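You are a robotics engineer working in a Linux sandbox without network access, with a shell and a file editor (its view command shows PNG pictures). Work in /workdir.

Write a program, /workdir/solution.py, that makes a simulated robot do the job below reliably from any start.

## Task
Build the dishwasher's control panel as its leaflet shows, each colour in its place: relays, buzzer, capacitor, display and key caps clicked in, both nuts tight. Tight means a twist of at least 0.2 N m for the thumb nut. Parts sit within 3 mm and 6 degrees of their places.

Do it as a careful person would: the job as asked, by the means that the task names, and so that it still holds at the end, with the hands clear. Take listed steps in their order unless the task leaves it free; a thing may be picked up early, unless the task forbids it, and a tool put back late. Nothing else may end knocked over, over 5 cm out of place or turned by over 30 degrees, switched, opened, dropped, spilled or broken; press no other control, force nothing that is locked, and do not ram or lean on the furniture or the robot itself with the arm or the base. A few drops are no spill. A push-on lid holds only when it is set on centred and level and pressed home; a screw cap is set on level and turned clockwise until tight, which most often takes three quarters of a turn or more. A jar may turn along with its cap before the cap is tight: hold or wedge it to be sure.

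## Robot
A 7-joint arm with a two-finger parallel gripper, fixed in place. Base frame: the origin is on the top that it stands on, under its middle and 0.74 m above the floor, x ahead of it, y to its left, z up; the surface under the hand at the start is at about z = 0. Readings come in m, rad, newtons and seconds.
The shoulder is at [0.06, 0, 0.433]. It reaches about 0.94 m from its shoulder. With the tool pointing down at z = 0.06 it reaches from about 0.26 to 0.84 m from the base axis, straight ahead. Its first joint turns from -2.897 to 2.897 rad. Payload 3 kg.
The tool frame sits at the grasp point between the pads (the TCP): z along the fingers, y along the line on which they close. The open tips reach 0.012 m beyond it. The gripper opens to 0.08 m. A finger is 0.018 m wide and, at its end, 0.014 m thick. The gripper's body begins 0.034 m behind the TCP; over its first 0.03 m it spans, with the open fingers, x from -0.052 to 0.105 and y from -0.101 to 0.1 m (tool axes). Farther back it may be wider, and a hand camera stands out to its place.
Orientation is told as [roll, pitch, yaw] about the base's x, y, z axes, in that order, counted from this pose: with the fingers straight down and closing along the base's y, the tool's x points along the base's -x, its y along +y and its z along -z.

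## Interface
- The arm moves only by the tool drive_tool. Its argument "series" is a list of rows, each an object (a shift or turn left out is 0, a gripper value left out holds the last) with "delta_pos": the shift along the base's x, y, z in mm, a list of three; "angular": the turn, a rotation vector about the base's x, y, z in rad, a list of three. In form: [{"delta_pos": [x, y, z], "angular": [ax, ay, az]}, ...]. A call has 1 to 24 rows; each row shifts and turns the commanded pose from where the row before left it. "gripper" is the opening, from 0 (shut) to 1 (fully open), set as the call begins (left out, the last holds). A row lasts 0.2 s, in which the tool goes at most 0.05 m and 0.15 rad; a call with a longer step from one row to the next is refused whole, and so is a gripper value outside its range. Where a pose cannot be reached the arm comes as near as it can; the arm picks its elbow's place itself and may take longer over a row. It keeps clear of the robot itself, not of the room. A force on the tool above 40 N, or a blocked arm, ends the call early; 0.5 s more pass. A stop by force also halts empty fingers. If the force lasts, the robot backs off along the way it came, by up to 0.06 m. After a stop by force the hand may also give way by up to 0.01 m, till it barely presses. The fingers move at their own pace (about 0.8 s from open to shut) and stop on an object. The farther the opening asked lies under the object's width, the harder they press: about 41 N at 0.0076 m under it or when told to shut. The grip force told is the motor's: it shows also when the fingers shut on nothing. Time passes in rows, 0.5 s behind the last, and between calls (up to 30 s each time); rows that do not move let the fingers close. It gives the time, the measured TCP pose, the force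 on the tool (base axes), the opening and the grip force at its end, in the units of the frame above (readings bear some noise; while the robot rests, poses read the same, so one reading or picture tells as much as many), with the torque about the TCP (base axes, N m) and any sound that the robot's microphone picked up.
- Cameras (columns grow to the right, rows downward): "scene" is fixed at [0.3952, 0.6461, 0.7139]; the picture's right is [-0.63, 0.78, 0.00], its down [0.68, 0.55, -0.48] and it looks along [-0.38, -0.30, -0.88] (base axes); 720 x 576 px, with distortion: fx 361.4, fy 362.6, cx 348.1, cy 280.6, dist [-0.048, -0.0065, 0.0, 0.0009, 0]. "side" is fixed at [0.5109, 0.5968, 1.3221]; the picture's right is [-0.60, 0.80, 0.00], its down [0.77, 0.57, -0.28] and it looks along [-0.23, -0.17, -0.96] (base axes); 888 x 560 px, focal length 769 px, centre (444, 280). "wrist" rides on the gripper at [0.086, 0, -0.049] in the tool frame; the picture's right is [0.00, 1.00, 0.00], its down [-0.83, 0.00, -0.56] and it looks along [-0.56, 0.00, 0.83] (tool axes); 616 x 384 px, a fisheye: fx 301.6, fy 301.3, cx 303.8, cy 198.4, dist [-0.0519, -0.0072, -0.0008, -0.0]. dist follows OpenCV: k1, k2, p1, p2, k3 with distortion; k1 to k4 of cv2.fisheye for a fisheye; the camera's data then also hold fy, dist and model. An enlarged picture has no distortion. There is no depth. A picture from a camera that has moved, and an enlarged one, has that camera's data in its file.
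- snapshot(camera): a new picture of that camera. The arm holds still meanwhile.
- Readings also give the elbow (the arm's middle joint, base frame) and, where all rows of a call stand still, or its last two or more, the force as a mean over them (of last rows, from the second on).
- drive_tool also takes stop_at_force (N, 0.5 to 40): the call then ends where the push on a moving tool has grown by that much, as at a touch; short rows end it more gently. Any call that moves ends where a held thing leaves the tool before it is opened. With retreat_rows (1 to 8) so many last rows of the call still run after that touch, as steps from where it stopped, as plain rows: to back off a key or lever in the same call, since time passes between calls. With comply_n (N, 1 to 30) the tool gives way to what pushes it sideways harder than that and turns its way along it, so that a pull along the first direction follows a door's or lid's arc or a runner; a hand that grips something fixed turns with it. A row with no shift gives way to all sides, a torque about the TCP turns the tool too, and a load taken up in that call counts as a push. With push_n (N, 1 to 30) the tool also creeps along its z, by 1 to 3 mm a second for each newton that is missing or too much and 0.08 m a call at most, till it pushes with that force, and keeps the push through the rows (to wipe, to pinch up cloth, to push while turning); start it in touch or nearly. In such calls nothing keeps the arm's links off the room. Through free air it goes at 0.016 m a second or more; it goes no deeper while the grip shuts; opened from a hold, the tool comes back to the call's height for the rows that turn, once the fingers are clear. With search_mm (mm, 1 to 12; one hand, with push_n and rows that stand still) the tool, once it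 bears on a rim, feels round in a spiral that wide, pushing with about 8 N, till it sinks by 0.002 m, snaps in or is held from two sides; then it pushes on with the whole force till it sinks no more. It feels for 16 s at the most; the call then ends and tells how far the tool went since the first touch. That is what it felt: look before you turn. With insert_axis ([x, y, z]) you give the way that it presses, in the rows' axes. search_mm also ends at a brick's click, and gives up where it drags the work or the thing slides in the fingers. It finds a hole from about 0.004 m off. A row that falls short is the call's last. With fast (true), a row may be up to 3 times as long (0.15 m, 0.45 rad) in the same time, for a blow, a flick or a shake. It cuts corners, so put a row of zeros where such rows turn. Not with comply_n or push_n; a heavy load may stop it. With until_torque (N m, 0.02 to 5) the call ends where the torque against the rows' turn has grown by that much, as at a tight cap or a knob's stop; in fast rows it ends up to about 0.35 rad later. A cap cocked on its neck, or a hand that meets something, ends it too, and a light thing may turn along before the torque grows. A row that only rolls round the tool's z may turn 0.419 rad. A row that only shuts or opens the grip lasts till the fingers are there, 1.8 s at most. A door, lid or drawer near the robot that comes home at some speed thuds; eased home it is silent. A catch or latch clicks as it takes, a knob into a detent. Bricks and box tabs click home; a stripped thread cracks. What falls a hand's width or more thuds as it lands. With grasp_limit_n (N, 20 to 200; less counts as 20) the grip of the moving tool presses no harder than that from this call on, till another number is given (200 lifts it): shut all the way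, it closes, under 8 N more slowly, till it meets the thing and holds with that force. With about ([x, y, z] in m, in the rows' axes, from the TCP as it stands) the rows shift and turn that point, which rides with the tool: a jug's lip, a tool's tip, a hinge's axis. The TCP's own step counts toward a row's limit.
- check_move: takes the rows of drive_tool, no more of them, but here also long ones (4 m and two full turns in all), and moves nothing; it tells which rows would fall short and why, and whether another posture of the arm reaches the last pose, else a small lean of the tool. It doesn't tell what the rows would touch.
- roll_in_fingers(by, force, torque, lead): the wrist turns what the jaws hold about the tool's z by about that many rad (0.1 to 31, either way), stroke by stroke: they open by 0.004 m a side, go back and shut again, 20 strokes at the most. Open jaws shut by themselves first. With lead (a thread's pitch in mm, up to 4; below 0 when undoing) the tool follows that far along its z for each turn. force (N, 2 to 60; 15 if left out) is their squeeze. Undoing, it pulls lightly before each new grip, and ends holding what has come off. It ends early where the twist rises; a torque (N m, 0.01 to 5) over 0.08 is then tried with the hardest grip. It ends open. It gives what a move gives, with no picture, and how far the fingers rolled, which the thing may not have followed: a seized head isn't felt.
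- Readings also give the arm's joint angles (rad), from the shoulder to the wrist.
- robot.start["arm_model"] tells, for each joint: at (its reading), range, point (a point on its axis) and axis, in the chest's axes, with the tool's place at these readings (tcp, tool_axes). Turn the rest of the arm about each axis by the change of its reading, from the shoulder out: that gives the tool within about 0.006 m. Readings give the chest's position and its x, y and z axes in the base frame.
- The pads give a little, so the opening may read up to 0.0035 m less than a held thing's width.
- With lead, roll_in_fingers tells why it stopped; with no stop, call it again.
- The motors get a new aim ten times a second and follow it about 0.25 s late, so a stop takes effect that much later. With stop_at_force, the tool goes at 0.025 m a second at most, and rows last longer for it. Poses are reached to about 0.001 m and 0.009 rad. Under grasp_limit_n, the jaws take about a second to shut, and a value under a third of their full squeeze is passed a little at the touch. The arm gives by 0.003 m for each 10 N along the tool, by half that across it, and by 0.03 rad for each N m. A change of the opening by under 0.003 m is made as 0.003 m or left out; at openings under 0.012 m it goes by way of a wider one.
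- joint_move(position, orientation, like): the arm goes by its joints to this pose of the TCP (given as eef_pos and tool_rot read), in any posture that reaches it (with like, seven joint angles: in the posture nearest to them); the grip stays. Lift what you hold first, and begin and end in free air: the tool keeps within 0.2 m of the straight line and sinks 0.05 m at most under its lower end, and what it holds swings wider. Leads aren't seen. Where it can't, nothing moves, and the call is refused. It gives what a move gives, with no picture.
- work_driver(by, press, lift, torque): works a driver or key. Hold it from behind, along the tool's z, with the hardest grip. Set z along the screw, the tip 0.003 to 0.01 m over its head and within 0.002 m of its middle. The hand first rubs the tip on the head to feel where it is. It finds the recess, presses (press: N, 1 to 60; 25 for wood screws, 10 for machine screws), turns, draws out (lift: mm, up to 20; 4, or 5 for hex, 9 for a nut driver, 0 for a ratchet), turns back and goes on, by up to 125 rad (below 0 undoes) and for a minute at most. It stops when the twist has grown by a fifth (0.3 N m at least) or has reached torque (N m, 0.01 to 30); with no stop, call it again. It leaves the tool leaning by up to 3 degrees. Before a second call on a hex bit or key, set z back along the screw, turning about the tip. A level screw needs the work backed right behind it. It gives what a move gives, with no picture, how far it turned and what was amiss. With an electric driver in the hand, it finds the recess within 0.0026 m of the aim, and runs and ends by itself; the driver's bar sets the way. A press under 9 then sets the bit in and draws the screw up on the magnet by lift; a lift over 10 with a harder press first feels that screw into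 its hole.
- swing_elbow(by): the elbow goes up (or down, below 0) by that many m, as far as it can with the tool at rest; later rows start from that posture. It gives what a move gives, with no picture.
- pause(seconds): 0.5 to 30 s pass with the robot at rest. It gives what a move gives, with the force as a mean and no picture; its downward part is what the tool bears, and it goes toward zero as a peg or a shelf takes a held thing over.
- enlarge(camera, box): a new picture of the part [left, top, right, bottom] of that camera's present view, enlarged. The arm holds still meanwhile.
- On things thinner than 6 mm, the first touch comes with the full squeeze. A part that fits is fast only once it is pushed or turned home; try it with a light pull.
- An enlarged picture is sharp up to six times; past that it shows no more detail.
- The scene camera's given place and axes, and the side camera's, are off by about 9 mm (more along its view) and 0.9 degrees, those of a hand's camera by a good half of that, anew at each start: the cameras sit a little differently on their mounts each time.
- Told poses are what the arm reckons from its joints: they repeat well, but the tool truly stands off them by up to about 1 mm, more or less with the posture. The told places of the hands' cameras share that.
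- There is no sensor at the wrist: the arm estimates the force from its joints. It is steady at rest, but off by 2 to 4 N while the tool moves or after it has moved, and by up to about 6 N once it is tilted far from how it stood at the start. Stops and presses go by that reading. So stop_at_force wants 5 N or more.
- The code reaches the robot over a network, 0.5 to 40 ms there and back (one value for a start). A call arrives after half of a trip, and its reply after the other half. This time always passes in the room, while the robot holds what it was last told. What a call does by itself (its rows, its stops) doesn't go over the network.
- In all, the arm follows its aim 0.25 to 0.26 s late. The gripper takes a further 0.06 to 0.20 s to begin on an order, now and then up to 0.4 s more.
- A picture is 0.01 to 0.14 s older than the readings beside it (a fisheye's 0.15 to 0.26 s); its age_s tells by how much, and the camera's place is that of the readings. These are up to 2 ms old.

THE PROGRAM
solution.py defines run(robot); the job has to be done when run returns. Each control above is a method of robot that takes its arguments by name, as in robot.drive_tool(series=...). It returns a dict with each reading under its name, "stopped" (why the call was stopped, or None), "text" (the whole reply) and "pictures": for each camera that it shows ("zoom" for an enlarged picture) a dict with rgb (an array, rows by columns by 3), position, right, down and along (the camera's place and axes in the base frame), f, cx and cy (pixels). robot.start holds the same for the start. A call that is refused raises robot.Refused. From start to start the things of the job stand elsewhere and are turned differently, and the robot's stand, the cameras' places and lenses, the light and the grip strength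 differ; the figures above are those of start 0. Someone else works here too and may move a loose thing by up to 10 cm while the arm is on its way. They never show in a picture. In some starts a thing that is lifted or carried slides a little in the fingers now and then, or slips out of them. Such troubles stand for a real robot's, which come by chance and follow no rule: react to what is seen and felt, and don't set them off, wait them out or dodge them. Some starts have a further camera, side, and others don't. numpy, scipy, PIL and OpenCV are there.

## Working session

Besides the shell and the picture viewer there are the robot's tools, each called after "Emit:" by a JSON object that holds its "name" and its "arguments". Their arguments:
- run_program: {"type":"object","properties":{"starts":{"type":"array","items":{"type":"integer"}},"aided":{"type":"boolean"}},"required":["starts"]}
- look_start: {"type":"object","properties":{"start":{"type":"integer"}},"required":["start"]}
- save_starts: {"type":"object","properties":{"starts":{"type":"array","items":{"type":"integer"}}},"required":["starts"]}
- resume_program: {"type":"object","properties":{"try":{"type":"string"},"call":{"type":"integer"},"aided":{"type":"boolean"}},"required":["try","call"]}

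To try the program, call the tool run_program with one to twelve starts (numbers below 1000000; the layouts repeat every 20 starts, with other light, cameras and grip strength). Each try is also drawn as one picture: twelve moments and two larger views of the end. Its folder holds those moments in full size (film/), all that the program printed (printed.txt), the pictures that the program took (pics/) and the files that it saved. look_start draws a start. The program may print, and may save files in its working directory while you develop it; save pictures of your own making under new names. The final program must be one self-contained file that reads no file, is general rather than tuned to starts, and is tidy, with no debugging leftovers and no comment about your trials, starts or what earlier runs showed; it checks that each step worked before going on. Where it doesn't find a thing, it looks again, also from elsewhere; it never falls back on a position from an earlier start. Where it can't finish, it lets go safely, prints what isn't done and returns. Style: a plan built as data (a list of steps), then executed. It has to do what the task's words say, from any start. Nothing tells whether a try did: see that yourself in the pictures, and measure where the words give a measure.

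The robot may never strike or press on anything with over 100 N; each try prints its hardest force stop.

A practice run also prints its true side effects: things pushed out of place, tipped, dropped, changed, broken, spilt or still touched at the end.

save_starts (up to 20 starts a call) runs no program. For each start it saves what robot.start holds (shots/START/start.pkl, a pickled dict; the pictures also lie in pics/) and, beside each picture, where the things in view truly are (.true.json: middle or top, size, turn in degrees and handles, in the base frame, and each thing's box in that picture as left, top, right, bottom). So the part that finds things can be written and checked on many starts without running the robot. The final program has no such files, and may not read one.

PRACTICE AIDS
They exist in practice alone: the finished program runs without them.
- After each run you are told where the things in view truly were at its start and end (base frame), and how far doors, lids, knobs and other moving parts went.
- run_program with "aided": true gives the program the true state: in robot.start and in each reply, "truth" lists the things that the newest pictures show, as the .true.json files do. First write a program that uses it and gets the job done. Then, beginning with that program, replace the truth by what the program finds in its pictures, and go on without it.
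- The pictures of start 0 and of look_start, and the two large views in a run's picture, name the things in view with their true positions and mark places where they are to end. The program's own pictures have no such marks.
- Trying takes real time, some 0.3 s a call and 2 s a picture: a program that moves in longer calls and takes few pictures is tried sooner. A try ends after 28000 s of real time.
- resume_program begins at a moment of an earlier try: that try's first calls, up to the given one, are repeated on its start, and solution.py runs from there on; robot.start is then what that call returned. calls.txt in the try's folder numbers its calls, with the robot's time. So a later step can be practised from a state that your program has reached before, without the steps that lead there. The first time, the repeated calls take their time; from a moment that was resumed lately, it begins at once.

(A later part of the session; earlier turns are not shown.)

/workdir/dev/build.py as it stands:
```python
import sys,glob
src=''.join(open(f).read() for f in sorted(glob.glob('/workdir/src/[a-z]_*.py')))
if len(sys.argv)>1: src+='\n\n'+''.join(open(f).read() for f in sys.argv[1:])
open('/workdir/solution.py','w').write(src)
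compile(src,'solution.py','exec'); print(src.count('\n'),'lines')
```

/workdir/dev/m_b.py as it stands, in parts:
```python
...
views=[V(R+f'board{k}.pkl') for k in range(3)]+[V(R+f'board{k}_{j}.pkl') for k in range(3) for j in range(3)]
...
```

Emit:
{"name": "run_program", "arguments": {"starts": [1,17]}}

```text
start 1: the program ran to its end; ended at 50 s after 46 calls; force stops 0; side effects: none; picture: runs/013_start1/film.png
truly, at the start (base frame, m): circuit board middle [0.362, 0.1, 0.012], turned -124.0 degrees; panel fascia middle [-0.1, -0.325, 0.021], turned -150.0 degrees; black relay middle [0.296, -0.231, 0.011], turned -56.0 degrees; blue relay middle [0.52, -0.204, 0.011], turned 98.0 degrees; orange relay middle [0.384, -0.161, 0.011], turned -108.0 degrees; display module middle [0.241, -0.334, 0.012], turned -35.0 degrees; round buzzer middle [0.487, 0.069, 0.008], turned 44.0 degrees; brown capacitor middle [0.516, -0.015, 0.007], turned 138.0 degrees; red key cap middle [0.084, -0.359, 0.008], turned 152.0 degrees; white key cap middle [0.173, -0.378, 0.008], turned -124.0 degrees; yellow key cap middle [0.421, -0.092, 0.008], turned -76.0 degrees; purple key cap middle [0.099, -0.419, 0.008], turned -53.0 degrees; green key cap middle [0.122, -0.519, 0.008], turned -24.0 degrees; thumb nut middle [0.006, -0.473, 0.008], turned 15.0 degrees; thumb nut middle [-0.03, -0.52, 0.008], turned -20.0 degrees
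truly, at the end (base frame, m): circuit board middle [0.362, 0.1, 0.012], turned -124.0 degrees; panel fascia middle [-0.1, -0.325, 0.021], turned -150.0 degrees; black relay middle [0.296, -0.231, 0.011], turned -56.0 degrees; blue relay middle [0.52, -0.204, 0.011], turned 98.0 degrees; orange relay middle [0.384, -0.161, 0.011], turned -108.0 degrees; display module middle [0.241, -0.334, 0.012], turned -35.0 degrees; round buzzer middle [0.487, 0.069, 0.008], turned 44.0 degrees; brown capacitor middle [0.516, -0.015, 0.007], turned 138.0 degrees; red key cap middle [0.084, -0.359, 0.008], turned 152.0 degrees; white key cap middle [0.173, -0.378, 0.008], turned -124.0 degrees; yellow key cap middle [0.421, -0.092, 0.008], turned -76.0 degrees; purple key cap middle [0.099, -0.419, 0.008], turned -53.0 degrees; green key cap middle [0.122, -0.519, 0.008], turned -24.0 degrees; thumb nut middle [0.006, -0.473, 0.008], turned 15.0 degrees; thumb nut middle [-0.03, -0.52, 0.008], turned -20.0 degrees; panel leaflet middle [0.37, -0.416, 0.133], turned -135.0 degrees
dev [-0.147 -0.115  0.182  2.426  0.017  1.329 -0.017] [ 0.03   0.003 -0.032 -0.002 -0.     0.003 -0.002] 
dev [-1.446  0.074 -0.303  2.202  0.018  1.37  -0.017] [ 0.113  0.003 -0.116  0.001  0.012 -0.002 -0.011] 
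dev [-1.461  0.247  0.155  2.626 -1.314  0.324 -1.378] [ 0.068 -0.004 -0.071  0.002  0.019 -0.02  -0.017] 
dev [-2.002  0.264  0.381  2.716 -2.644 -0.53  -2.739] [ 0.086 -0.009 -0.097  0.007  0.043 -0.009 -0.054] 
dev [-1.449  0.254  0.134  2.722 -1.297 -0.538 -2.969] [ 0.032 -0.001 -0.031 -0.005 -0.014 -0.005  0.021] 
dev [-0.983  0.255 -0.015  2.722  0.006 -0.538 -3.148] [ 0.025 -0.002 -0.03  -0.003 -0.02   0.007  0.019] 
dev [-0.05   0.257 -0.313  2.72   2.614 -0.537 -3.507] [-0.063 -0.007  0.074  0.008 -0.038 -0.006  0.041] 
dev [-0.257  0.086 -0.309  2.801  2.608 -0.355 -1.356] [ 0.093  0.003 -0.099 -0.001  0.019  0.004 -0.021] 
dev [-0.435  0.008 -0.294  2.792  1.667  0.262  0.459] [ 0.131 -0.001 -0.13   0.001 -0.005 -0.002  0.009] 
dev [-0.477  0.181 -0.166  2.621 -0.25   1.119 -0.156] [ 0.03   0.001 -0.028 -0.     0.004  0.    -0.006]

start 17: the program ran to its end; ended at 46 s after 44 calls; force stops 0; side effects: none; picture: runs/013_start17/film.png
truly, at the start (base frame, m): circuit board middle [0.277, 0.013, 0.012], turned 136.0 degrees; panel fascia middle [-0.202, -0.374, 0.021], turned -159.0 degrees; black relay middle [0.433, -0.195, 0.011], turned -127.0 degrees; blue relay middle [0.298, -0.299, 0.011], turned 28.0 degrees; orange relay middle [0.488, -0.082, 0.011], turned -8.0 degrees; display module middle [0.315, -0.21, 0.012], turned -9.0 degrees; round buzzer middle [0.251, -0.255, 0.008], turned 46.0 degrees; brown capacitor middle [0.381, -0.109, 0.007], turned 151.0 degrees; red key cap middle [0.116, -0.431, 0.008], turned 35.0 degrees; white key cap middle [0.0, -0.706, 0.008], turned -155.0 degrees; yellow key cap middle [-0.012, -0.183, 0.008], turned 17.0 degrees; purple key cap middle [0.184, -0.436, 0.008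], turned 153.0 degrees; green key cap middle [0.228, -0.305, 0.008], turned 169.0 degrees; thumb nut middle [0.198, -0.35, 0.008], turned -175.0 degrees; thumb nut middle [0.047, -0.534, 0.008], turned -102.0 degrees; panel leaflet middle [0.333, -0.475, 0.133], turned -135.0 degrees
truly, at the end (base frame, m): circuit board middle [0.277, 0.013, 0.012], turned 136.0 degrees; panel fascia middle [-0.202, -0.374, 0.021], turned -159.0 degrees; black relay middle [0.433, -0.195, 0.011], turned -127.0 degrees; blue relay middle [0.298, -0.299, 0.011], turned 28.0 degrees; orange relay middle [0.488, -0.082, 0.011], turned -8.0 degrees; display module middle [0.315, -0.21, 0.012], turned -9.0 degrees; round buzzer middle [0.251, -0.255, 0.008], turned 46.0 degrees; brown capacitor middle [0.381, -0.109, 0.007], turned 151.0 degrees; red key cap middle [0.116, -0.431, 0.008], turned 35.0 degrees; yellow key cap middle [-0.012, -0.183, 0.008], turned 17.0 degrees; purple key cap middle [0.184, -0.436, 0.008], turned 153.0 degrees; green key cap middle [0.228, -0.305, 0.008], turned 169.0 degrees; thumb nut middle [0.198, -0.35, 0.008], turned -175.0 degrees; thumb nut middle [0.047, -0.534, 0.008], turned -102.0 degrees; panel leaflet middle [0.333, -0.475, 0.133], turned -135.0 degrees
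dev [-1.31  -0.328  0.063  2.407  0.014  1.562 -0.017] [ 0.067  0.002 -0.061 -0.002 -0.016  0.002  0.019] 
dev [-1.391 -0.353  0.058  2.67   0.017  1.324 -0.017] [ 0.042 -0.    -0.042  0.    -0.014  0.001  0.014] 
dev [-1.923  0.32   0.245  2.506 -1.368  0.344 -1.269] [ 0.055 -0.006 -0.053  0.002  0.021 -0.009 -0.007] 
dev [-2.471  0.339  0.534  2.598 -2.747 -0.542 -2.53 ] [ 0.052 -0.014 -0.061  0.006  0.037 -0.003 -0.039] 
dev [ 0.146  0.656 -1.261  2.599 -2.736 -0.543  1.589] [ 0.023  0.032 -0.034  0.007  0.06  -0.01  -0.069] 
dev [-0.097  0.074 -1.506  2.765 -2.611 -0.199 -0.645] [-0.05  -0.009  0.071 -0.009 -0.066  0.002  0.081] 
dev [-1.089  0.244 -0.012  2.511 -0.293  1.165 -0.156] [ 0.03   0.002 -0.03  -0.001  0.01   0.001 -0.006]
```

Emit:
{"name": "run_program", "arguments": {"starts": [5,7,10,14,15,19]}}

```text
start 5: the program ran to its end; ended at 40 s after 44 calls; force stops 0; side effects: none; picture: runs/014_start5/film.png
truly, at the start (base frame, m): circuit board middle [0.079, 0.507, 0.012], turned 70.0 degrees; panel fascia middle [0.215, -0.1, 0.021], turned -102.0 degrees; black relay middle [0.377, 0.476, 0.011], turned -44.0 degrees; blue relay middle [0.4, 0.391, 0.011], turned -27.0 degrees; orange relay middle [0.285, 0.557, 0.011], turned 95.0 degrees; display module middle [0.327, 0.321, 0.012], turned 105.0 degrees; round buzzer middle [0.304, 0.504, 0.008], turned 14.0 degrees; brown capacitor middle [0.162, 0.2, 0.007], turned -140.0 degrees; red key cap middle [0.373, 0.085, 0.008], turned 155.0 degrees; white key cap middle [0.418, -0.068, 0.008], turned -98.0 degrees; yellow key cap middle [0.387, 0.29, 0.008], turned 36.0 degrees; purple key cap middle [0.453, -0.018, 0.008], turned 14.0 degrees; green key cap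 middle [0.358, 0.195, 0.008], turned -119.0 degrees; thumb nut middle [0.418, -0.121, 0.008], turned 176.0 degrees; thumb nut middle [0.348, 0.001, 0.008], turned -92.0 degrees
truly, at the end (base frame, m): circuit board middle [0.079, 0.507, 0.012], turned 70.0 degrees; panel fascia middle [0.215, -0.1, 0.021], turned -102.0 degrees; black relay middle [0.377, 0.476, 0.011], turned -44.0 degrees; blue relay middle [0.4, 0.391, 0.011], turned -27.0 degrees; orange relay middle [0.285, 0.557, 0.011], turned 95.0 degrees; display module middle [0.327, 0.321, 0.012], turned 105.0 degrees; round buzzer middle [0.304, 0.504, 0.008], turned 14.0 degrees; brown capacitor middle [0.162, 0.2, 0.007], turned -140.0 degrees; red key cap middle [0.373, 0.085, 0.008], turned 155.0 degrees; white key cap middle [0.418, -0.068, 0.008], turned -98.0 degrees; yellow key cap middle [0.387, 0.29, 0.008], turned 36.0 degrees; purple key cap middle [0.453, -0.018, 0.008], turned 14.0 degrees; green key cap middle [0.358, 0.195, 0.008], turned -119.0 degrees; thumb nut middle [0.418, -0.121, 0.008], turned 176.0 degrees; thumb nut middle [0.348, 0.001, 0.008], turned -92.0 degrees; panel leaflet middle [0.572, 0.25, 0.133], turned -90.0 degrees
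dev [ 1.27  -0.328  0.063  2.407  0.014  1.562 -0.017] [ 0.048 -0.002 -0.046  0.002 -0.009 -0.003  0.01 ] 
dev [ 1.345 -0.03  -0.501  2.827 -1.701  0.197 -0.609] [-0.191  0.002  0.194 -0.     0.01  -0.002 -0.007] 
dev [ 1.618  0.124 -0.953  2.67  -2.584 -0.234 -0.645] [-0.012 -0.004  0.024 -0.003 -0.037  0.002  0.043] 
dev [ 1.33   0.212 -0.427  2.539 -1.474  0.488 -0.378] [-0.04  -0.004  0.041 -0.001 -0.004  0.008 -0.002]

start 7: the program ran to its end; ended at 39 s after 43 calls; force stops 0; side effects: none; picture: runs/014_start7/film.png
truly, at the start (base frame, m): circuit board middle [0.221, 0.162, 0.012], turned 108.0 degrees; panel fascia middle [0.133, -0.518, 0.021], turned -103.0 degrees; black relay middle [0.398, -0.122, 0.011], turned 25.0 degrees; blue relay middle [0.363, -0.238, 0.011], turned 146.0 degrees; orange relay middle [0.526, 0.1, 0.011], turned -92.0 degrees; display module middle [0.394, 0.096, 0.012], turned -65.0 degrees; round buzzer middle [0.355, -0.18, 0.008], turned -150.0 degrees; red key cap middle [0.376, -0.393, 0.008], turned 17.0 degrees; white key cap middle [0.451, -0.605, 0.008], turned 172.0 degrees; yellow key cap middle [0.255, -0.388, 0.008], turned 123.0 degrees; purple key cap middle [0.306, -0.611, 0.008], turned 103.0 degrees; green key cap middle [0.348, -0.345, 0.008], turned -117.0 degrees; thumb nut middle [0.336, -0.468, 0.008], turned -2.0 degrees; thumb nut middle [0.49, -0.521, 0.008], turned 117.0 degrees; panel leaflet middle [0.548, -0.199, 0.133], turned -90.0 degrees
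truly, at the end (base frame, m): circuit board middle [0.221, 0.162, 0.012], turned 108.0 degrees; panel fascia middle [0.133, -0.518, 0.021], turned -103.0 degrees; black relay middle [0.398, -0.122, 0.011], turned 25.0 degrees; blue relay middle [0.363, -0.238, 0.011], turned 146.0 degrees; orange relay middle [0.526, 0.1, 0.011], turned -92.0 degrees; display module middle [0.394, 0.096, 0.012], turned -65.0 degrees; round buzzer middle [0.355, -0.18, 0.008], turned -150.0 degrees; brown capacitor middle [0.067, -0.19, 0.007], turned 151.0 degrees; red key cap middle [0.376, -0.393, 0.008], turned 17.0 degrees; white key cap middle [0.451, -0.605, 0.008], turned 172.0 degrees; yellow key cap middle [0.255, -0.388, 0.008], turned 123.0 degrees; purple key cap middle [0.306, -0.611, 0.008], turned 103.0 degrees; green key cap middle [0.348, -0.345, 0.008], turned -117.0 degrees; thumb nut middle [0.336, -0.468, 0.008], turned -2.0 degrees; thumb nut middle [0.49, -0.521, 0.008], turned 117.0 degrees; panel leaflet middle [0.548, -0.199, 0.133], turned -90.0 degrees
dev [-1.13   0.414 -0.066  1.711  0.022  1.518 -0.017] [ 0.03   0.003 -0.035 -0.002  0.011  0.002 -0.007] 
dev [-0.143 -0.065 -0.747  2.861 -1.75   0.232 -0.576] [-0.045  0.006  0.045 -0.002 -0.008 -0.005  0.007] 
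dev [ 0.052  0.099 -1.116  2.711 -2.596 -0.219 -0.645] [-0.038 -0.005  0.034 -0.001  0.002  0.001 -0.008] 
dev [-0.627  0.277  0.042  2.455 -0.312  1.19  -0.156] [ 0.034  0.001 -0.032 -0.001  0.012 -0.003 -0.005]

start 10: the program ran to its end; ended at 42 s after 45 calls; force stops 0; side effects: none; picture: runs/014_start10/film.png
truly, at the start (base frame, m): circuit board middle [0.226, 0.006, 0.012], turned -90.0 degrees; panel fascia middle [0.121, -0.64, 0.021], turned -69.0 degrees; black relay middle [0.363, -0.05, 0.011], turned -46.0 degrees; blue relay middle [0.456, 0.037, 0.011], turned 116.0 degrees; orange relay middle [0.068, -0.155, 0.011], turned 103.0 degrees; display module middle [0.413, -0.113, 0.012], turned -74.0 degrees; round buzzer middle [0.137, -0.216, 0.008], turned 99.0 degrees; brown capacitor middle [0.388, -0.434, 0.007], turned 63.0 degrees; red key cap middle [0.38, -0.635, 0.008], turned 51.0 degrees; white key cap middle [0.329, -0.476, 0.008], turned 56.0 degrees; yellow key cap middle [0.337, -0.161, 0.008], turned 168.0 degrees; purple key cap middle [0.366, -0.316, 0.008], turned 179.0 degrees; green key cap middle [0.416, -0.274, 0.008], turned 147.0 degrees; thumb nut middle [0.361, -0.217, 0.008], turned -64.0 degrees; thumb nut middle [0.251, -0.708, 0.008], turned 101.0 degrees; panel leaflet middle [0.572, -0.3, 0.133], turned -90.0 degrees
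truly, at the end (base frame, m): circuit board middle [0.226, 0.006, 0.012], turned -90.0 degrees; panel fascia middle [0.121, -0.64, 0.021], turned -69.0 degrees; black relay middle [0.363, -0.05, 0.011], turned -46.0 degrees; blue relay middle [0.456, 0.037, 0.011], turned 116.0 degrees; orange relay middle [0.068, -0.155, 0.011], turned 103.0 degrees; display module middle [0.413, -0.113, 0.012], turned -74.0 degrees; round buzzer middle [0.137, -0.216, 0.008], turned 99.0 degrees; brown capacitor middle [0.388, -0.434, 0.007], turned 63.0 degrees; red key cap middle [0.38, -0.635, 0.008], turned 51.0 degrees; white key cap middle [0.329, -0.476, 0.008], turned 56.0 degrees; yellow key cap middle [0.337, -0.161, 0.008], turned 168.0 degrees; purple key cap middle [0.366, -0.316, 0.008], turned 179.0 degrees; green key cap middle [0.416, -0.274, 0.008], turned 147.0 degrees; thumb nut middle [0.361, -0.217, 0.008], turned -64.0 degrees; thumb nut middle [0.251, -0.708, 0.008], turned 101.0 degrees; panel leaflet middle [0.572, -0.3, 0.133], turned -90.0 degrees
dev [-1.318 -0.057  0.382  2.355  0.018  1.339 -0.017] [ 0.074 -0.001 -0.075  0.003 -0.002 -0.004  0.001] 
dev [-0.981  0.529 -0.046  2.006  0.02   1.407 -0.017] [-0.031 -0.002  0.032  0.003 -0.013 -0.004  0.012] 
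dev [ 0.153  0.045 -1.325  2.745  0.837  0.674  0.612] [-0.036 -0.005  0.033 -0.    -0.001 -0.004 -0.005] 
dev [-0.553  0.026 -0.469  2.748  0.023  0.658 -0.019] [ 0.241  0.004 -0.238  0.003  0.017 -0.004 -0.018] 
dev [-1.222  0.01   0.351  2.751 -0.788  0.646 -0.645] [ 0.384  0.    -0.382 -0.     0.003  0.002 -0.003] 
dev [-0.603  0.291 -0.546  2.388 -2.644 -0.339 -0.505] [ 0.02   0.002 -0.035  0.008  0.054 -0.001 -0.067] 
dev [-1.166  0.46  -0.12   2.138  0.369  1.323  0.193] [ 0.035  0.003 -0.037 -0.002  0.018  0.009 -0.013]

start 14: the program ran to its end; ended at 51 s after 46 calls; force stops 0; side effects: none; picture: runs/014_start14/film.png
truly, at the start (base frame, m): circuit board middle [0.301, 0.17, 0.012], turned -129.0 degrees; panel fascia middle [-0.047, -0.287, 0.021], turned -118.0 degrees; black relay middle [0.454, -0.043, 0.011], turned 97.0 degrees; blue relay middle [0.541, 0.23, 0.011], turned -102.0 degrees; orange relay middle [0.566, -0.046, 0.011], turned -139.0 degrees; display module middle [0.5, -0.023, 0.012], turned -51.0 degrees; round buzzer middle [0.423, -0.088, 0.008], turned -56.0 degrees; brown capacitor middle [0.457, -0.164, 0.007], turned 176.0 degrees; red key cap middle [0.12, -0.524, 0.008], turned -43.0 degrees; white key cap middle [0.155, -0.453, 0.008], turned -57.0 degrees; yellow key cap middle [0.255, -0.217, 0.008], turned 140.0 degrees; purple key cap middle [0.344, -0.205, 0.008], turned -142.0 degrees; green key cap middle [0.193, -0.291, 0.008], turned 107.0 degrees; thumb nut middle [0.213, -0.391, 0.008], turned -95.0 degrees; thumb nut middle [0.139, -0.268, 0.008], turned -141.0 degrees
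truly, at the end (base frame, m): circuit board middle [0.301, 0.17, 0.012], turned -129.0 degrees; panel fascia middle [-0.047, -0.287, 0.021], turned -118.0 degrees; black relay middle [0.454, -0.043, 0.011], turned 97.0 degrees; blue relay middle [0.541, 0.23, 0.011], turned -102.0 degrees; orange relay middle [0.566, -0.046, 0.011], turned -139.0 degrees; display module middle [0.5, -0.023, 0.012], turned -51.0 degrees; round buzzer middle [0.423, -0.088, 0.008], turned -56.0 degrees; brown capacitor middle [0.457, -0.164, 0.007], turned 176.0 degrees; red key cap middle [0.12, -0.524, 0.008], turned -43.0 degrees; white key cap middle [0.155, -0.453, 0.008], turned -57.0 degrees; yellow key cap middle [0.255, -0.217, 0.008], turned 140.0 degrees; purple key cap middle [0.344, -0.205, 0.008], turned -142.0 degrees; green key cap middle [0.193, -0.291, 0.008], turned 107.0 degrees; thumb nut middle [0.213, -0.391, 0.008], turned -95.0 degrees; thumb nut middle [0.139, -0.268, 0.008], turned -141.0 degrees; panel leaflet middle [0.475, -0.334, 0.133], turned -135.0 degrees
dev [-1.446  0.074 -0.303  2.202  0.018  1.37  -0.017] [ 0.05   0.001 -0.05   0.001  0.003  0.    -0.   ] 
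dev [-1.445  0.247  0.141  2.625 -1.311  0.325 -1.379] [ 0.045 -0.001 -0.04   0.     0.011 -0.007 -0.003] 
dev [-2.002  0.264  0.381  2.716 -2.644 -0.53  -2.739] [ 0.044 -0.002 -0.046  0.001  0.019 -0.008 -0.022] 
dev [-1.48   0.261  0.173  2.718 -1.315 -0.536 -2.945] [ 0.044 -0.001 -0.042 -0.006 -0.008 -0.009  0.013] 
dev [-1.003  0.259  0.011  2.719 -0.006 -0.536 -3.133] [ 0.033  0.003 -0.035  0.    -0.011 -0.007  0.016] 
dev [-0.05   0.257 -0.313  2.72   2.614 -0.537 -3.507] [-0.109 -0.007  0.123  0.008 -0.054 -0.016  0.067] 
dev [-0.278  0.084 -0.285  2.802  2.598 -0.359 -1.345] [ 0.062  0.002 -0.066 -0.002  0.017  0.001 -0.018] 
dev [-0.396 -0.08  -0.382  2.876  2.634 -0.166  0.751] [-0.026  0.003  0.017 -0.005  0.029 -0.002 -0.042] 
dev [-0.44   0.009 -0.299  2.788  1.693  0.261  0.421] [ 0.157 -0.    -0.157 -0.001  0.003 -0.001  0.   ] 
dev [-0.459  0.095 -0.232  2.704  0.722  0.69   0.132] [ 0.054 -0.001 -0.051  0.003  0.002 -0.002 -0.005] 
dev [-0.477  0.181 -0.166  2.621 -0.25   1.119 -0.156] [ 0.06   0.004 -0.057 -0.     0.011  0.    -0.013]

start 15: the program ran to its end; ended at 53 s after 48 calls; force stops 0; side effects: none; picture: runs/014_start15/film.png
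truly, at the start (base frame, m): circuit board middle [0.155, 0.378, 0.012], turned -176.0 degrees; panel fascia middle [0.156, -0.219, 0.021], turned -91.0 degrees; black relay middle [0.414, 0.241, 0.011], turned -34.0 degrees; blue relay middle [0.426, 0.302, 0.011], turned -168.0 degrees; display module middle [0.181, 0.503, 0.012], turned -54.0 degrees; round buzzer middle [0.389, 0.499, 0.008], turned 38.0 degrees; brown capacitor middle [0.365, 0.201, 0.007], turned 168.0 degrees; red key cap middle [0.261, -0.217, 0.008], turned -59.0 degrees; white key cap middle [0.43, -0.04, 0.008], turned -93.0 degrees; yellow key cap middle [0.338, -0.093, 0.008], turned 65.0 degrees; purple key cap middle [0.37, 0.032, 0.008], turned -7.0 degrees; green key cap middle [0.384, 0.133, 0.008], turned -18.0 degrees; thumb nut middle [0.352, -0.234, 0.008], turned 157.0 degrees; thumb nut middle [0.248, -0.302, 0.008], turned -6.0 degrees; panel leaflet middle [0.57, 0.085, 0.133], turned -90.0 degrees
truly, at the end (base frame, m): circuit board middle [0.155, 0.378, 0.012], turned -176.0 degrees; panel fascia middle [0.156, -0.219, 0.021], turned -91.0 degrees; black relay middle [0.414, 0.241, 0.011], turned -34.0 degrees; blue relay middle [0.426, 0.302, 0.011], turned -168.0 degrees; display module middle [0.181, 0.503, 0.012], turned -54.0 degrees; round buzzer middle [0.389, 0.499, 0.008], turned 38.0 degrees; brown capacitor middle [0.365, 0.201, 0.007], turned 168.0 degrees; red key cap middle [0.261, -0.217, 0.008], turned -59.0 degrees; white key cap middle [0.43, -0.04, 0.008], turned -93.0 degrees; yellow key cap middle [0.338, -0.093, 0.008], turned 65.0 degrees; purple key cap middle [0.37, 0.032, 0.008], turned -7.0 degrees; green key cap middle [0.384, 0.133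, 0.008], turned -18.0 degrees; thumb nut middle [0.352, -0.234, 0.008], turned 157.0 degrees; thumb nut middle [0.248, -0.302, 0.008], turned -6.0 degrees; panel leaflet middle [0.57, 0.085, 0.133], turned -90.0 degrees
dev [ 0.593 -0.089 -0.172  2.248 -0.013  1.481  0.019] [-0.043 -0.002  0.045  0.003 -0.001 -0.003  0.002] 
dev [ 1.195  0.157 -0.147  2.088  0.019  1.398 -0.017] [-0.043 -0.002  0.048  0.003 -0.007 -0.002  0.007] 
dev [ 0.03  -0.016 -0.176  2.554 -0.02   1.249  0.02 ] [-0.06  -0.001  0.063  0.001  0.003 -0.001 -0.003] 
dev [-0.016  0.245  0.162  2.628 -1.315  0.324 -1.377] [ 0.04  -0.001 -0.042 -0.    -0.01  -0.013  0.009] 
dev [-0.554  0.263  0.385  2.718 -2.646 -0.529 -2.739] [ 0.043 -0.006 -0.05   0.005  0.025 -0.003 -0.029] 
dev [ 0.45   0.257  0.009  2.723 -0.003 -0.534 -3.136] [ 0.025  0.001 -0.033  0.    -0.03  -0.002  0.022] 
dev [ 0.931  0.256 -0.154  2.723  1.307 -0.535 -3.322] [-0.032 -0.001  0.03   0.    -0.001 -0.006 -0.008] 
dev [ 1.411  0.256 -0.317  2.723  2.616 -0.536 -3.507] [-0.107 -0.01   0.12   0.01  -0.052 -0.009  0.065] 
dev [ 1.172  0.081 -0.281  2.805  2.601 -0.356 -1.348] [ 0.053  0.005 -0.056 -0.004  0.017 -0.    -0.02 ] 
dev [ 1.044 -0.081 -0.366  2.879  2.635 -0.165  0.751] [-0.079  0.008  0.047 -0.015  0.086 -0.003 -0.11 ] 
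dev [ 0.971  0.011 -0.27   2.784  1.73   0.261  0.375] [ 0.129  0.001 -0.126  0.    -0.002 -0.003  0.002]

start 19: the program ran to its end; ended at 43 s after 45 calls; force stops 0; side effects: none; picture: runs/014_start19/film.png
truly, at the start (base frame, m): circuit board middle [0.146, 0.817, 0.012], turned -179.0 degrees; panel fascia middle [0.37, -0.05, 0.021], turned -175.0 degrees; black relay middle [0.059, 0.551, 0.011], turned -61.0 degrees; blue relay middle [0.28, 0.589, 0.011], turned 58.0 degrees; orange relay middle [0.116, 0.577, 0.011], turned 120.0 degrees; display module middle [0.304, 0.451, 0.012], turned 90.0 degrees; round buzzer middle [0.245, 0.382, 0.008], turned 121.0 degrees; brown capacitor middle [0.25, 0.479, 0.007], turned 110.0 degrees; red key cap middle [0.236, 0.072, 0.008], turned -48.0 degrees; white key cap middle [0.241, 0.284, 0.008], turned -41.0 degrees; yellow key cap middle [0.302, 0.376, 0.008], turned 114.0 degrees; purple key cap middle [0.329, 0.129, 0.008], turned -137.0 degrees; green key cap middle [0.328, 0.322, 0.008], turned 4.0 degrees; thumb nut middle [0.329, 0.202, 0.008], turned -153.0 degrees; thumb nut middle [0.258, 0.2, 0.008], turned 66.0 degrees; panel leaflet middle [0.472, 0.35, 0.133], turned -90.0 degrees
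truly, at the end (base frame, m): circuit board middle [0.146, 0.817, 0.012], turned -179.0 degrees; panel fascia middle [0.37, -0.05, 0.021], turned -175.0 degrees; black relay middle [0.059, 0.551, 0.011], turned -61.0 degrees; blue relay middle [0.28, 0.589, 0.011], turned 58.0 degrees; orange relay middle [0.116, 0.577, 0.011], turned 120.0 degrees; display module middle [0.304, 0.451, 0.012], turned 90.0 degrees; round buzzer middle [0.245, 0.382, 0.008], turned 121.0 degrees; brown capacitor middle [0.25, 0.479, 0.007], turned 110.0 degrees; red key cap middle [0.236, 0.072, 0.008], turned -48.0 degrees; white key cap middle [0.241, 0.284, 0.008], turned -41.0 degrees; yellow key cap middle [0.302, 0.376, 0.008], turned 114.0 degrees; purple key cap middle [0.329, 0.129, 0.008], turned -137.0 degrees; green key cap middle [0.328, 0.322, 0.008], turned 4.0 degrees; thumb nut middle [0.329, 0.202, 0.008], turned -153.0 degrees; thumb nut middle [0.258, 0.2, 0.008], turned 66.0 degrees; panel leaflet middle [0.472, 0.35, 0.133], turned -90.0 degrees
dev [ 1.193  0.297  0.014  1.635  0.028  1.71  -0.019] [-0.052  0.     0.061  0.002 -0.018 -0.001  0.012] 
dev [ 1.417  0.922 -0.059  0.863  0.04   1.858 -0.017] [-0.022  0.003  0.047 -0.006 -0.028  0.004  0.015] 
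dev [ 0.909 -0.065  0.33   2.366  0.018  1.337 -0.017] [ 0.049 -0.001 -0.051  0.006 -0.002 -0.005 -0.   ] 
dev [ 1.068 -0.68  -0.306  2.689 -0.269  1.552  0.332] [-0.04   0.008  0.037  0.001  0.016 -0.006 -0.021] 
joint_move was refused: it found no way there; nothing moved [ 1.028 -0.672 -0.269  2.69  -0.253  1.546  0.311] [ 1.179 -1.294 -0.89   3.01  -0.553  1.77   0.681]
dev [ 1.389  0.547 -0.045  1.973  0.02   1.422 -0.017] [-0.04  -0.001  0.043  0.001 -0.018 -0.001  0.02 ] 
dev [ 0.705  0.034  0.637  2.728 -0.03   0.643  0.022] [-0.033  0.001  0.031 -0.    -0.005  0.001  0.001] 
dev [ 1.049  0.03   0.447  2.726 -0.796  0.657 -0.645] [-0.292  0.007  0.29  -0.002 -0.021  0.004  0.013] 
dev [ 0.349  0.087  0.837  2.835 -0.674  0.064 -2.6  ] [-0.059  0.009  0.046 -0.008 -0.07   0.006  0.054] 
dev [ 1.57   0.473  0.032  2.111 -0.337  1.323 -0.226] [-0.036  0.002  0.038  0.001 -0.016  0.003  0.017]
```

```bash
cd /workdir; cat > dev/mv.py <<'E'
import sys,pickle,cv2,numpy as np
def tile(ims,out,cols,size):
    o=[]
    for im in ims:
        s=size/max(im.shape[:2]); o.append(cv2.resize(im,None,fx=s,fy=s,interpolation=cv2.INTER_AREA if s<1 else cv2.INTER_CUBIC))
    H=max(i.shape[0] for i in o); W=max(i.shape[1] for i in o); rows=-(-len(o)//cols); m=np.zeros((rows*H,min(cols,len(o))*W,3),np.uint8)
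    for k,i in enumerate(o): m[k//cols*H:k//cols*H+i.shape[0],k%cols*W:k%cols*W+i.shape[1]]=i
    cv2.imwrite(out,m[:,:,::-1])
if __name__=='__main__':
    ims=[]
    for d in sys.argv[4:]:
        ims+=[v[3]['rgb'] for v in pickle.load(open(d+'/views.pkl','rb')) if v[0] in sys.argv[1].split(',')]
    tile(ims,'/workdir/pics/m1.png',int(sys.argv[2]),int(sys.argv[3]))
E
python3 dev/mv.py scan,surveyz,calz 5 380 runs/013_start1 runs/013_start17
python3 - <<'E'
import json,glob,numpy as np
for i in range(20):
    L=None
    for f in glob.glob(f'/workdir/shots/{i}/pics/*.true.json'):
        for t in json.load(open(f))['things']:
            if 'leaflet' in t['name']: L=t
    if L:
        a=np.radians(L['yaw']); R=np.array([[np.cos(a),-np.sin(a)],[np.sin(a),np.cos(a)]]); h=np.array(L['centre'][:2])-R@[0,.33]
        print(i,h.round(3),L['yaw'],'corner',((np.array([.146,-.129])-h)@R*1000).round())
E
```

```text
2 [0.242 0.25 ] -90.0 corner [379. -96.]
3 [ 0.171 -0.171] -135.0 corner [-12. -47.]
4 [0.242 0.35 ] -90.0 corner [479. -96.]
7 [ 0.218 -0.199] -90.0 corner [-70. -72.]
8 [ 0.171 -0.171] -135.0 corner [-12. -47.]
9 [0.242 0.3  ] -90.0 corner [429. -96.]
10 [ 0.242 -0.3  ] -90.0 corner [-171.  -96.]
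11 [ 0.167 -0.168] -134.0 corner [-14. -42.]
12 [ 0.242 -0.2  ] -90.0 corner [-71. -96.]
13 [ 0.171 -0.171] -135.0 corner [-12. -47.]
15 [0.24  0.085] -90.0 corner [214. -94.]
17 [ 0.1   -0.242] -135.0 corner [-112.  -47.]
18 [ 0.171 -0.171] -135.0 corner [-12. -47.]
19 [0.142 0.35 ] -90.0 corner [479.   4.]
```

View /workdir/pics/m1.png

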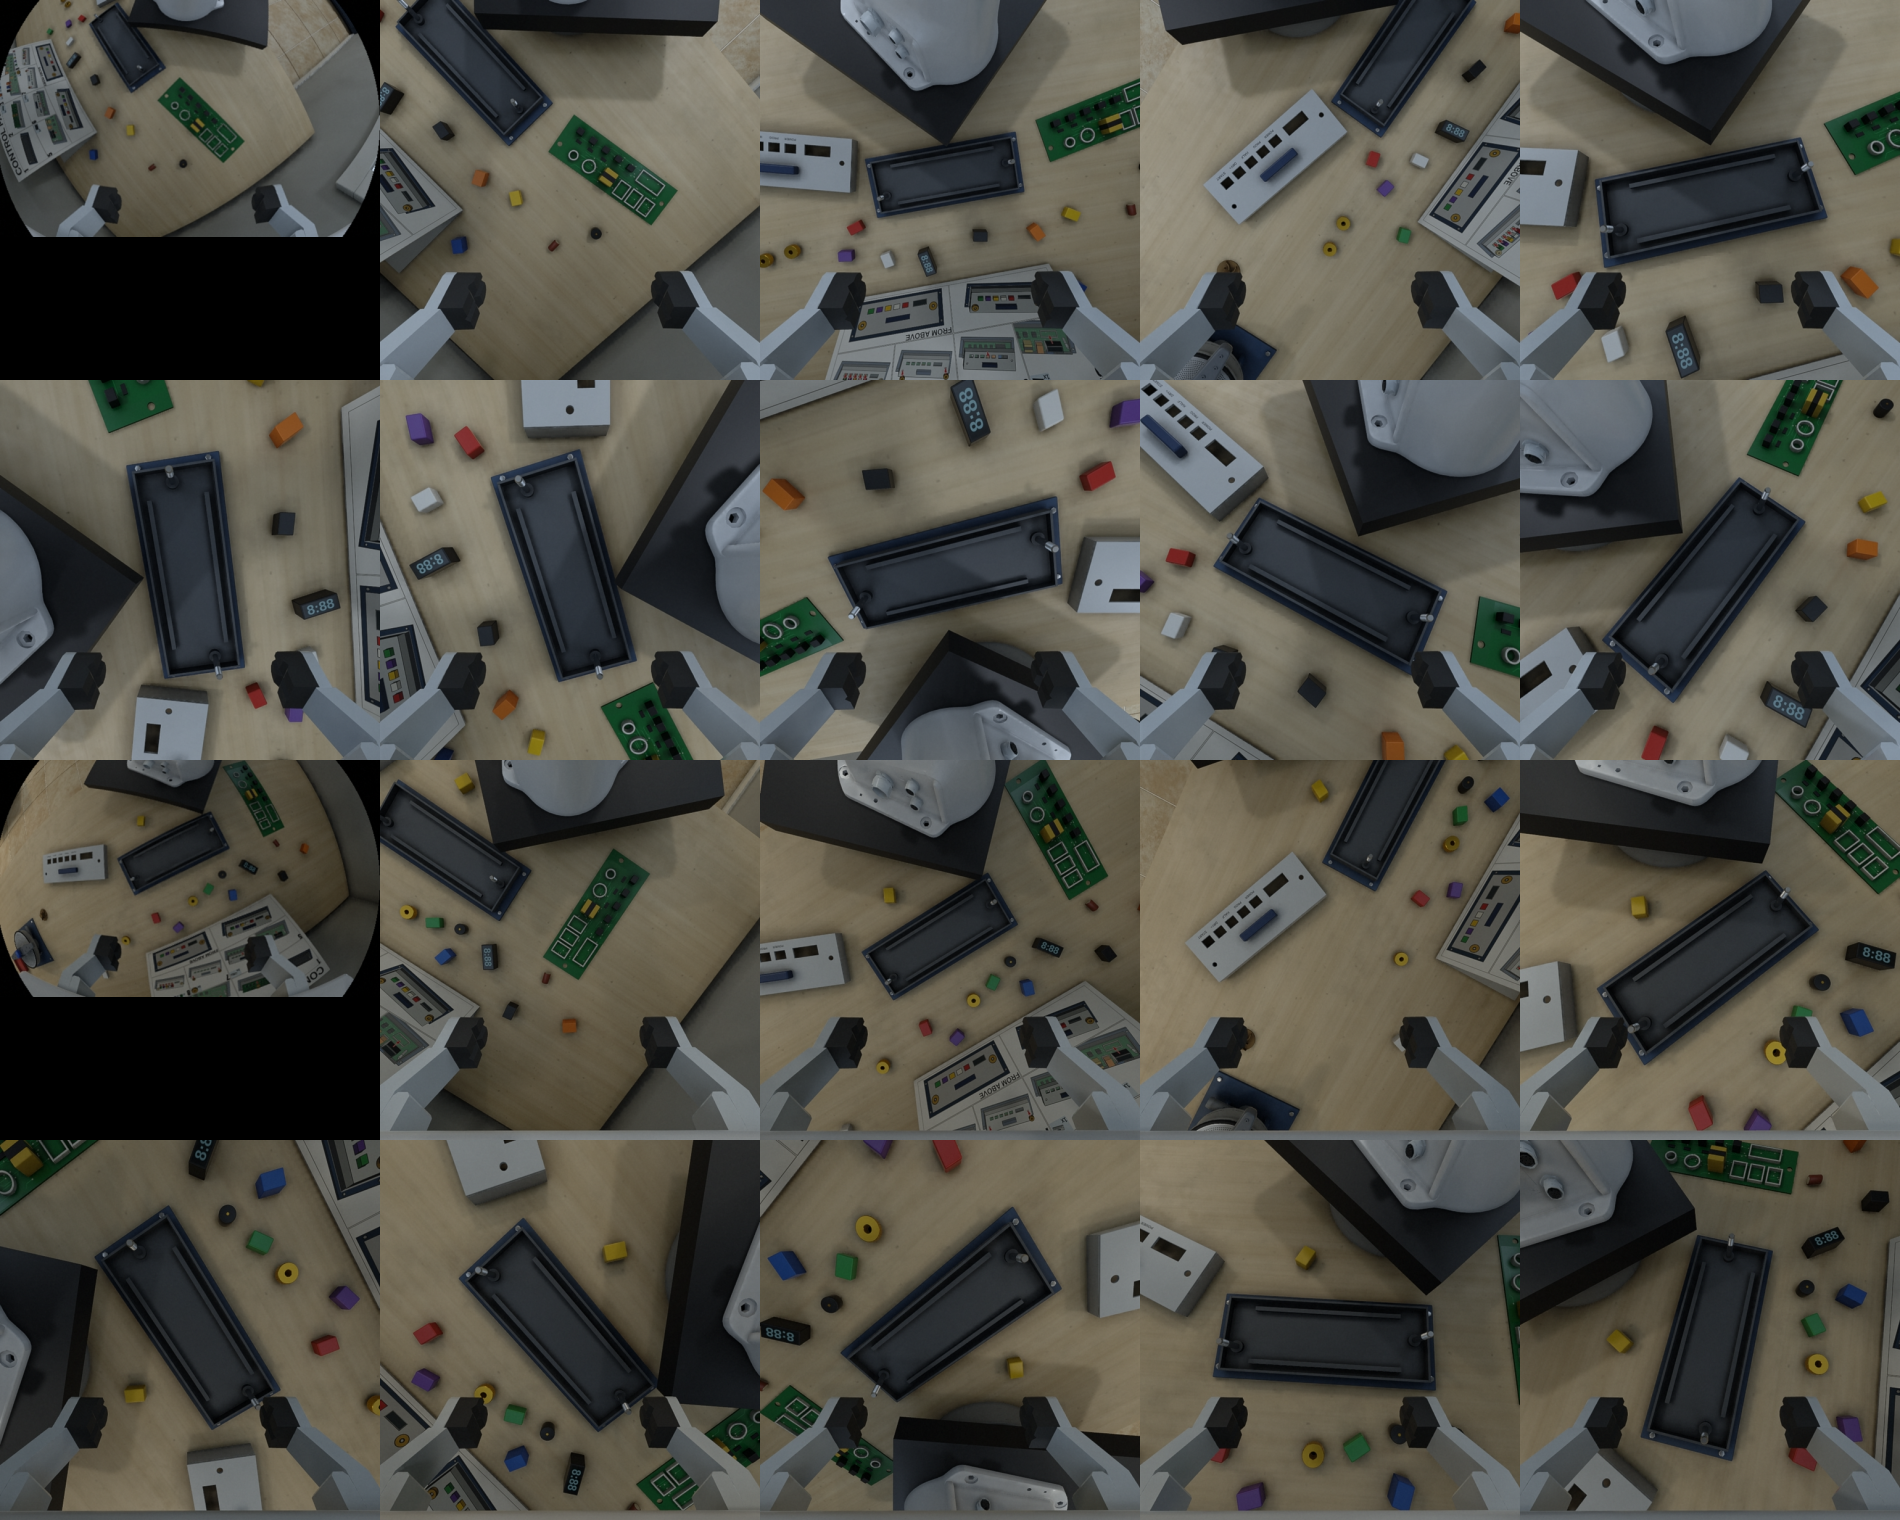

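```bash
cd /workdir; cat dev/m_h.py | head -40; cat dev/m_b.py | head -30; cat dev/m_f.py | head -24; cat dev/m_p.py | head -30; python3 - <<'E'
import pickle
v=pickle.load(open('/workdir/runs/013_start1/views.pkl','rb'))
for k in (0,2): print({a:b for a,b in v[k][3].items() if a!='rgb'})
E
```

```text
from fit0 import *
import glob
R='/workdir/runs/007_start0/'
views=[V('/workdir/runs/005_start0/hous0.pkl')]*0+[V(R+f'h{k}.pkl') for k in range(9)]+[V(R+f'h{k}_{j}.pkl') for k in range(9) for j in range(4)]
def model(x):
    g=lambda k:x[k]
    S=[rect(0,0,x['px'],x['py'],x['pz'],20,10),rect(0,0,x['ox'],x['oy'],x['oz'],20,10),rect(0,0,x['ox']-2*x['t'],x['oy']-2*x['t'],x['oz'],20,10)]
    for s in (-1,1): S.append(rect(0,s*x['ry_'],x['rl'],x['rw'],x['rz'],16,2,0.2))
    S+= [circ(x['ax'],x['ay'],x['sr'],x['sz'],16),circ(x['bx'],x['by'],x['sr'],x['sz'],16),circ(x['ax'],x['ay'],x['br'],x['bz'],16),circ(x['bx'],x['by'],x['br'],x['bz'],16)]
    B=[((0,s*(x['oy']-x['t'])/2,x['oz']/2),(x['ox'],x['t']+.0012,x['oz'])) for s in(-1,1)]+[((s*(x['ox']-x['t'])/2,0,x['oz']/2),(x['t']+.0012,x['oy'],x['oz'])) for s in(-1,1)]
    B+=[((x['ax'],x['ay'],.03),(.009,.009,.06)),((x['bx'],x['by'],.03),(.009,.009,.06))]
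    return np.vstack(S),B
x=dict(X=.243,Y=.401,Z=0,yaw=-np.pi/2,px=.298,py=.116,pz=.004,ox=.27,oy=.1,oz=.024,t=.003,ry_=.036,rl=.2,rw=.005,rz=.018,ax=-.118,ay=-.004,bx=.118,by=.018,sr=.0035,sz=.063,br=.008,bz=.018)
x,cal=fit(views[:9],model,x,['X','Y','yaw'],[10,6,4],np.zeros(6),True)
pr(x);print(cal*1000)
x,cal=fit(views,model,x,[k for k in x if k not in('Z','ox','oy')],[2.5,1.5,1.2,1,1],cal,True,0,show=[2,5,8,9+8,9+9,9+22])
pr(x);print(cal*1000)

pr(x);print(cal*1000)
from fit0 import *
R='/workdir/runs/005_start0/'
cal=np.array([-2.45,0.27,-4.2,5.3,3.8,-4])/1000
views=[V(R+f'board{k}.pkl') for k in range(3)]+[V(R+f'board{k}_{j}.pkl') for k in range(3) for j in range(3)]
def model(x):
    S=[rect(0,0,x['bx'],x['by'],x['bz'],20,10),circ(-.118,-.004,x['hr'],x['bz']),circ(.118,.018,x['hr'],x['bz'])]
    for k in 'cz': S+=[circ(x[k+'x'],x[k+'y'],x[k+'ri'],x[k+'h'],40),circ(x[k+'x'],x[k+'y'],x[k+'ro'],x[k+'h'],40)]
    for k in range(3): S+=[rect(x['rx_']+k*x['rp'],x['ry_'],x['ra']+w,x['rb']+w,x['rh'],8) for w in(0,2*x['rw'])]
    S+=[rect(x['dx'],x['dy'],x['da']+w,x['db']+w,x['dh'],12,8) for w in(0,2*x['rw'])]
    B=[]
    for k in range(5): S.append(rect(x['sx']+k*x['sp'],x['sy'],x['sa'],x['sb'],x['sh'],5,5,.2)); B.append(((x['sx']+k*x['sp'],x['sy'],x['sh']/2),(x['sa'],x['sb'],x['sh'])))
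    S.append(rect(x['tx'],x['ty'],x['ta'],x['tb'],x['th'],10)); B.append(((x['tx'],x['ty'],x['th']/2),(x['ta'],x['tb'],x['th'])))
    S.append(rect(x['tx'],x['ty'],x['ta2'],x['tb2'],x['th2'],10,3,.2))
    return np.vstack(S),B
x=dict(X=.0709,Y=.6108,Z=0,yaw=np.radians(-130),bx=.256,by=.088,bz=.002,hr=.0047,cx=.083,cy=.021,cri=.0073,cro=.0098,ch=.011,zx=.046,zy=.021,zri=.0113,zro=.0138,zh=.008,
 rx_=-.094,ry_=.021,rp=.03,ra=.0206,rb=.0286,rh=.008,rw=.0025,dx=-.072,dy=-.022,da=.0506,db=.0226,dh=.008,sx=-.022,sy=-.022,sp=.03,sa=.014,sb=.012,sh=.014,tx=.004,ty=.017,ta=.026,tb=.028,th=.024,ta2=.0265,tb2=.01,th2=.024)
x,cal=fit(views,model,x,['X','Y','yaw','Z'],[2,1.5,1,1],cal,False,1)
x,cal=fit(views,model,x,[k for k in x if k not in('Z','X','Y','yaw')],[1.5,1.2,1,.8,.6,.6,.6],cal,False,1,show=[3,4,5,6,7,8])
pr(x);print(cal*1000)
from fit0 import *
R='/workdir/runs/006_start0/'
cal=np.array([-2.45,0.27,-4.2,5.3,3.8,-4])/1000
views=[V(R+f'fas{k}.pkl') for k in range(2)]+[V(R+f'fas0_{j}.pkl') for j in range(3)]+[V(R+'fas1z.pkl')]
def model(x):
    h=x['h']
    S=[rect(0,0,.27,.1,h,20,10),circ(-.118,-.004,x['hr'],h),circ(.118,.018,x['hr'],h)]
    for k in range(5): S.append(rect(x['sx']+k*x['sp'],x['sy'],x['sa'],x['sb'],h,5,5,.2))
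    S+=[rect(x['dx'],x['dy'],x['da'],x['db'],h,12,8)]
    S.append(rect(x['tx'],x['ty'],x['ta'],x['tb'],x['th'],12,4,.2))
    return np.vstack(S),[]
x=dict(X=.211,Y=.058,Z=0,yaw=np.radians(-90),h=.027,hr=.0047,dx=-.072,dy=-.022,da=.047,db=.019,sx=-.022,sy=-.022,sp=.03,sa=.021,sb=.017,tx=0,ty=.015,ta=.078,tb=.014,th=.040)
x,cal=fit(views,model,x,['X','Y','yaw','h'],[4,2,1.5,1,1],cal,False,0)
pr(x)
x,cal=fit(views,model,x,[k for k in x if k not in('Z','X','Y','yaw','h','th')],[2,1.2,1,.8,.6,.6,.6],cal,False,1,show=range(6))
pr(x);print(cal*1000)
a,b=views[:2]
print('plate top corner',tri([(a,(588,176)),(b,(384,27))],cal),'bottom',tri([(a,(571,194)),(b,(381,50))],cal))
from fit0 import *
R='/workdir/runs/011_start0/'
cal=np.array([-2.45,0.27,-4.2,5.3,3.8,-4])/1000
p=[V(R+f'p{k}.pkl') for k in range(6)]
print('FL top',tri([(p[0],(322,266)),(p[1],(472,281)),(p[2],(460,168))],cal),'bot',tri([(p[0],(323,280)),(p[1],(465,297))],cal))
print('FR top',tri([(p[0],(159,130)),(p[1],(187,263)),(p[2],(286,282)),(p[3],(381,270))],cal),'bot',tri([(p[1],(193,281)),(p[2],(291,300)),(p[3],(379,285))],cal))
print('BR top',tri([(p[0],(323,31)),(p[2],(158,152)),(p[3],(133,270))],cal))
print('BL top',p[0].onz((486,129),.1,cal))
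print('pole',tri([(p[0],(448,122)),(p[1],(408,143)),(p[3],(197,148))],cal))
print('sump knob',tri([(p[2],(192,517)),(p[3],(553,420))],cal),'tip',tri([(p[2],(320,408)),(p[3],(497,312)),(p[1],(88,363))],cal),'corner',p[2].onz((245,391),.005,cal),p[2].onz((346,523),.005,cal))
print('table corner',p[2].onz((541,35),0,cal),'back edge',p[4].onz((100,408),0,cal),'leaflet corner',p[4].onz((381,297),0,cal),p[4].onz((600,295),0,cal))
print('wall foot',p[3].onz((60,215),-.74,cal),p[1].onz((473,130),-.74,cal), 'table end',p[3].onz((400,48),0,cal))
print('link0 front',p[1].onz((298,262),.1,cal),p[3].onz((362,232),.1,cal),'ears',p[1].onz((229,218),.11,cal),p[1].onz((370,225),.11,cal))
print(p[4].p['tcp'],p[5].p['tcp'])
{'position': array([0.333 , 0.0512, 0.5046]), 'right': array([-0.1825,  0.9832,  0.0014]), 'down': array([0.9786, 0.1815, 0.0967]), 'along': array([ 0.0948,  0.0191, -0.9953]), 'f': 301.6, 'cx': 303.8, 'cy': 198.4, 'fy': 301.3, 'dist': array([-0.0519, -0.0072, -0.0008, -0.    ]), 'model': 'fisheye', 'age_s': 0.213}
{'position': array([0.3708, 0.0123, 0.4182]), 'right': array([-3.610e-02,  9.993e-01, -1.000e-04]), 'down': array([0.9947, 0.036 , 0.0972]), 'along': array([ 0.0971,  0.0034, -0.9952]), 'f': 336.7, 'cx': 307.3, 'cy': 308.8, 'age_s': 0.22}
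```

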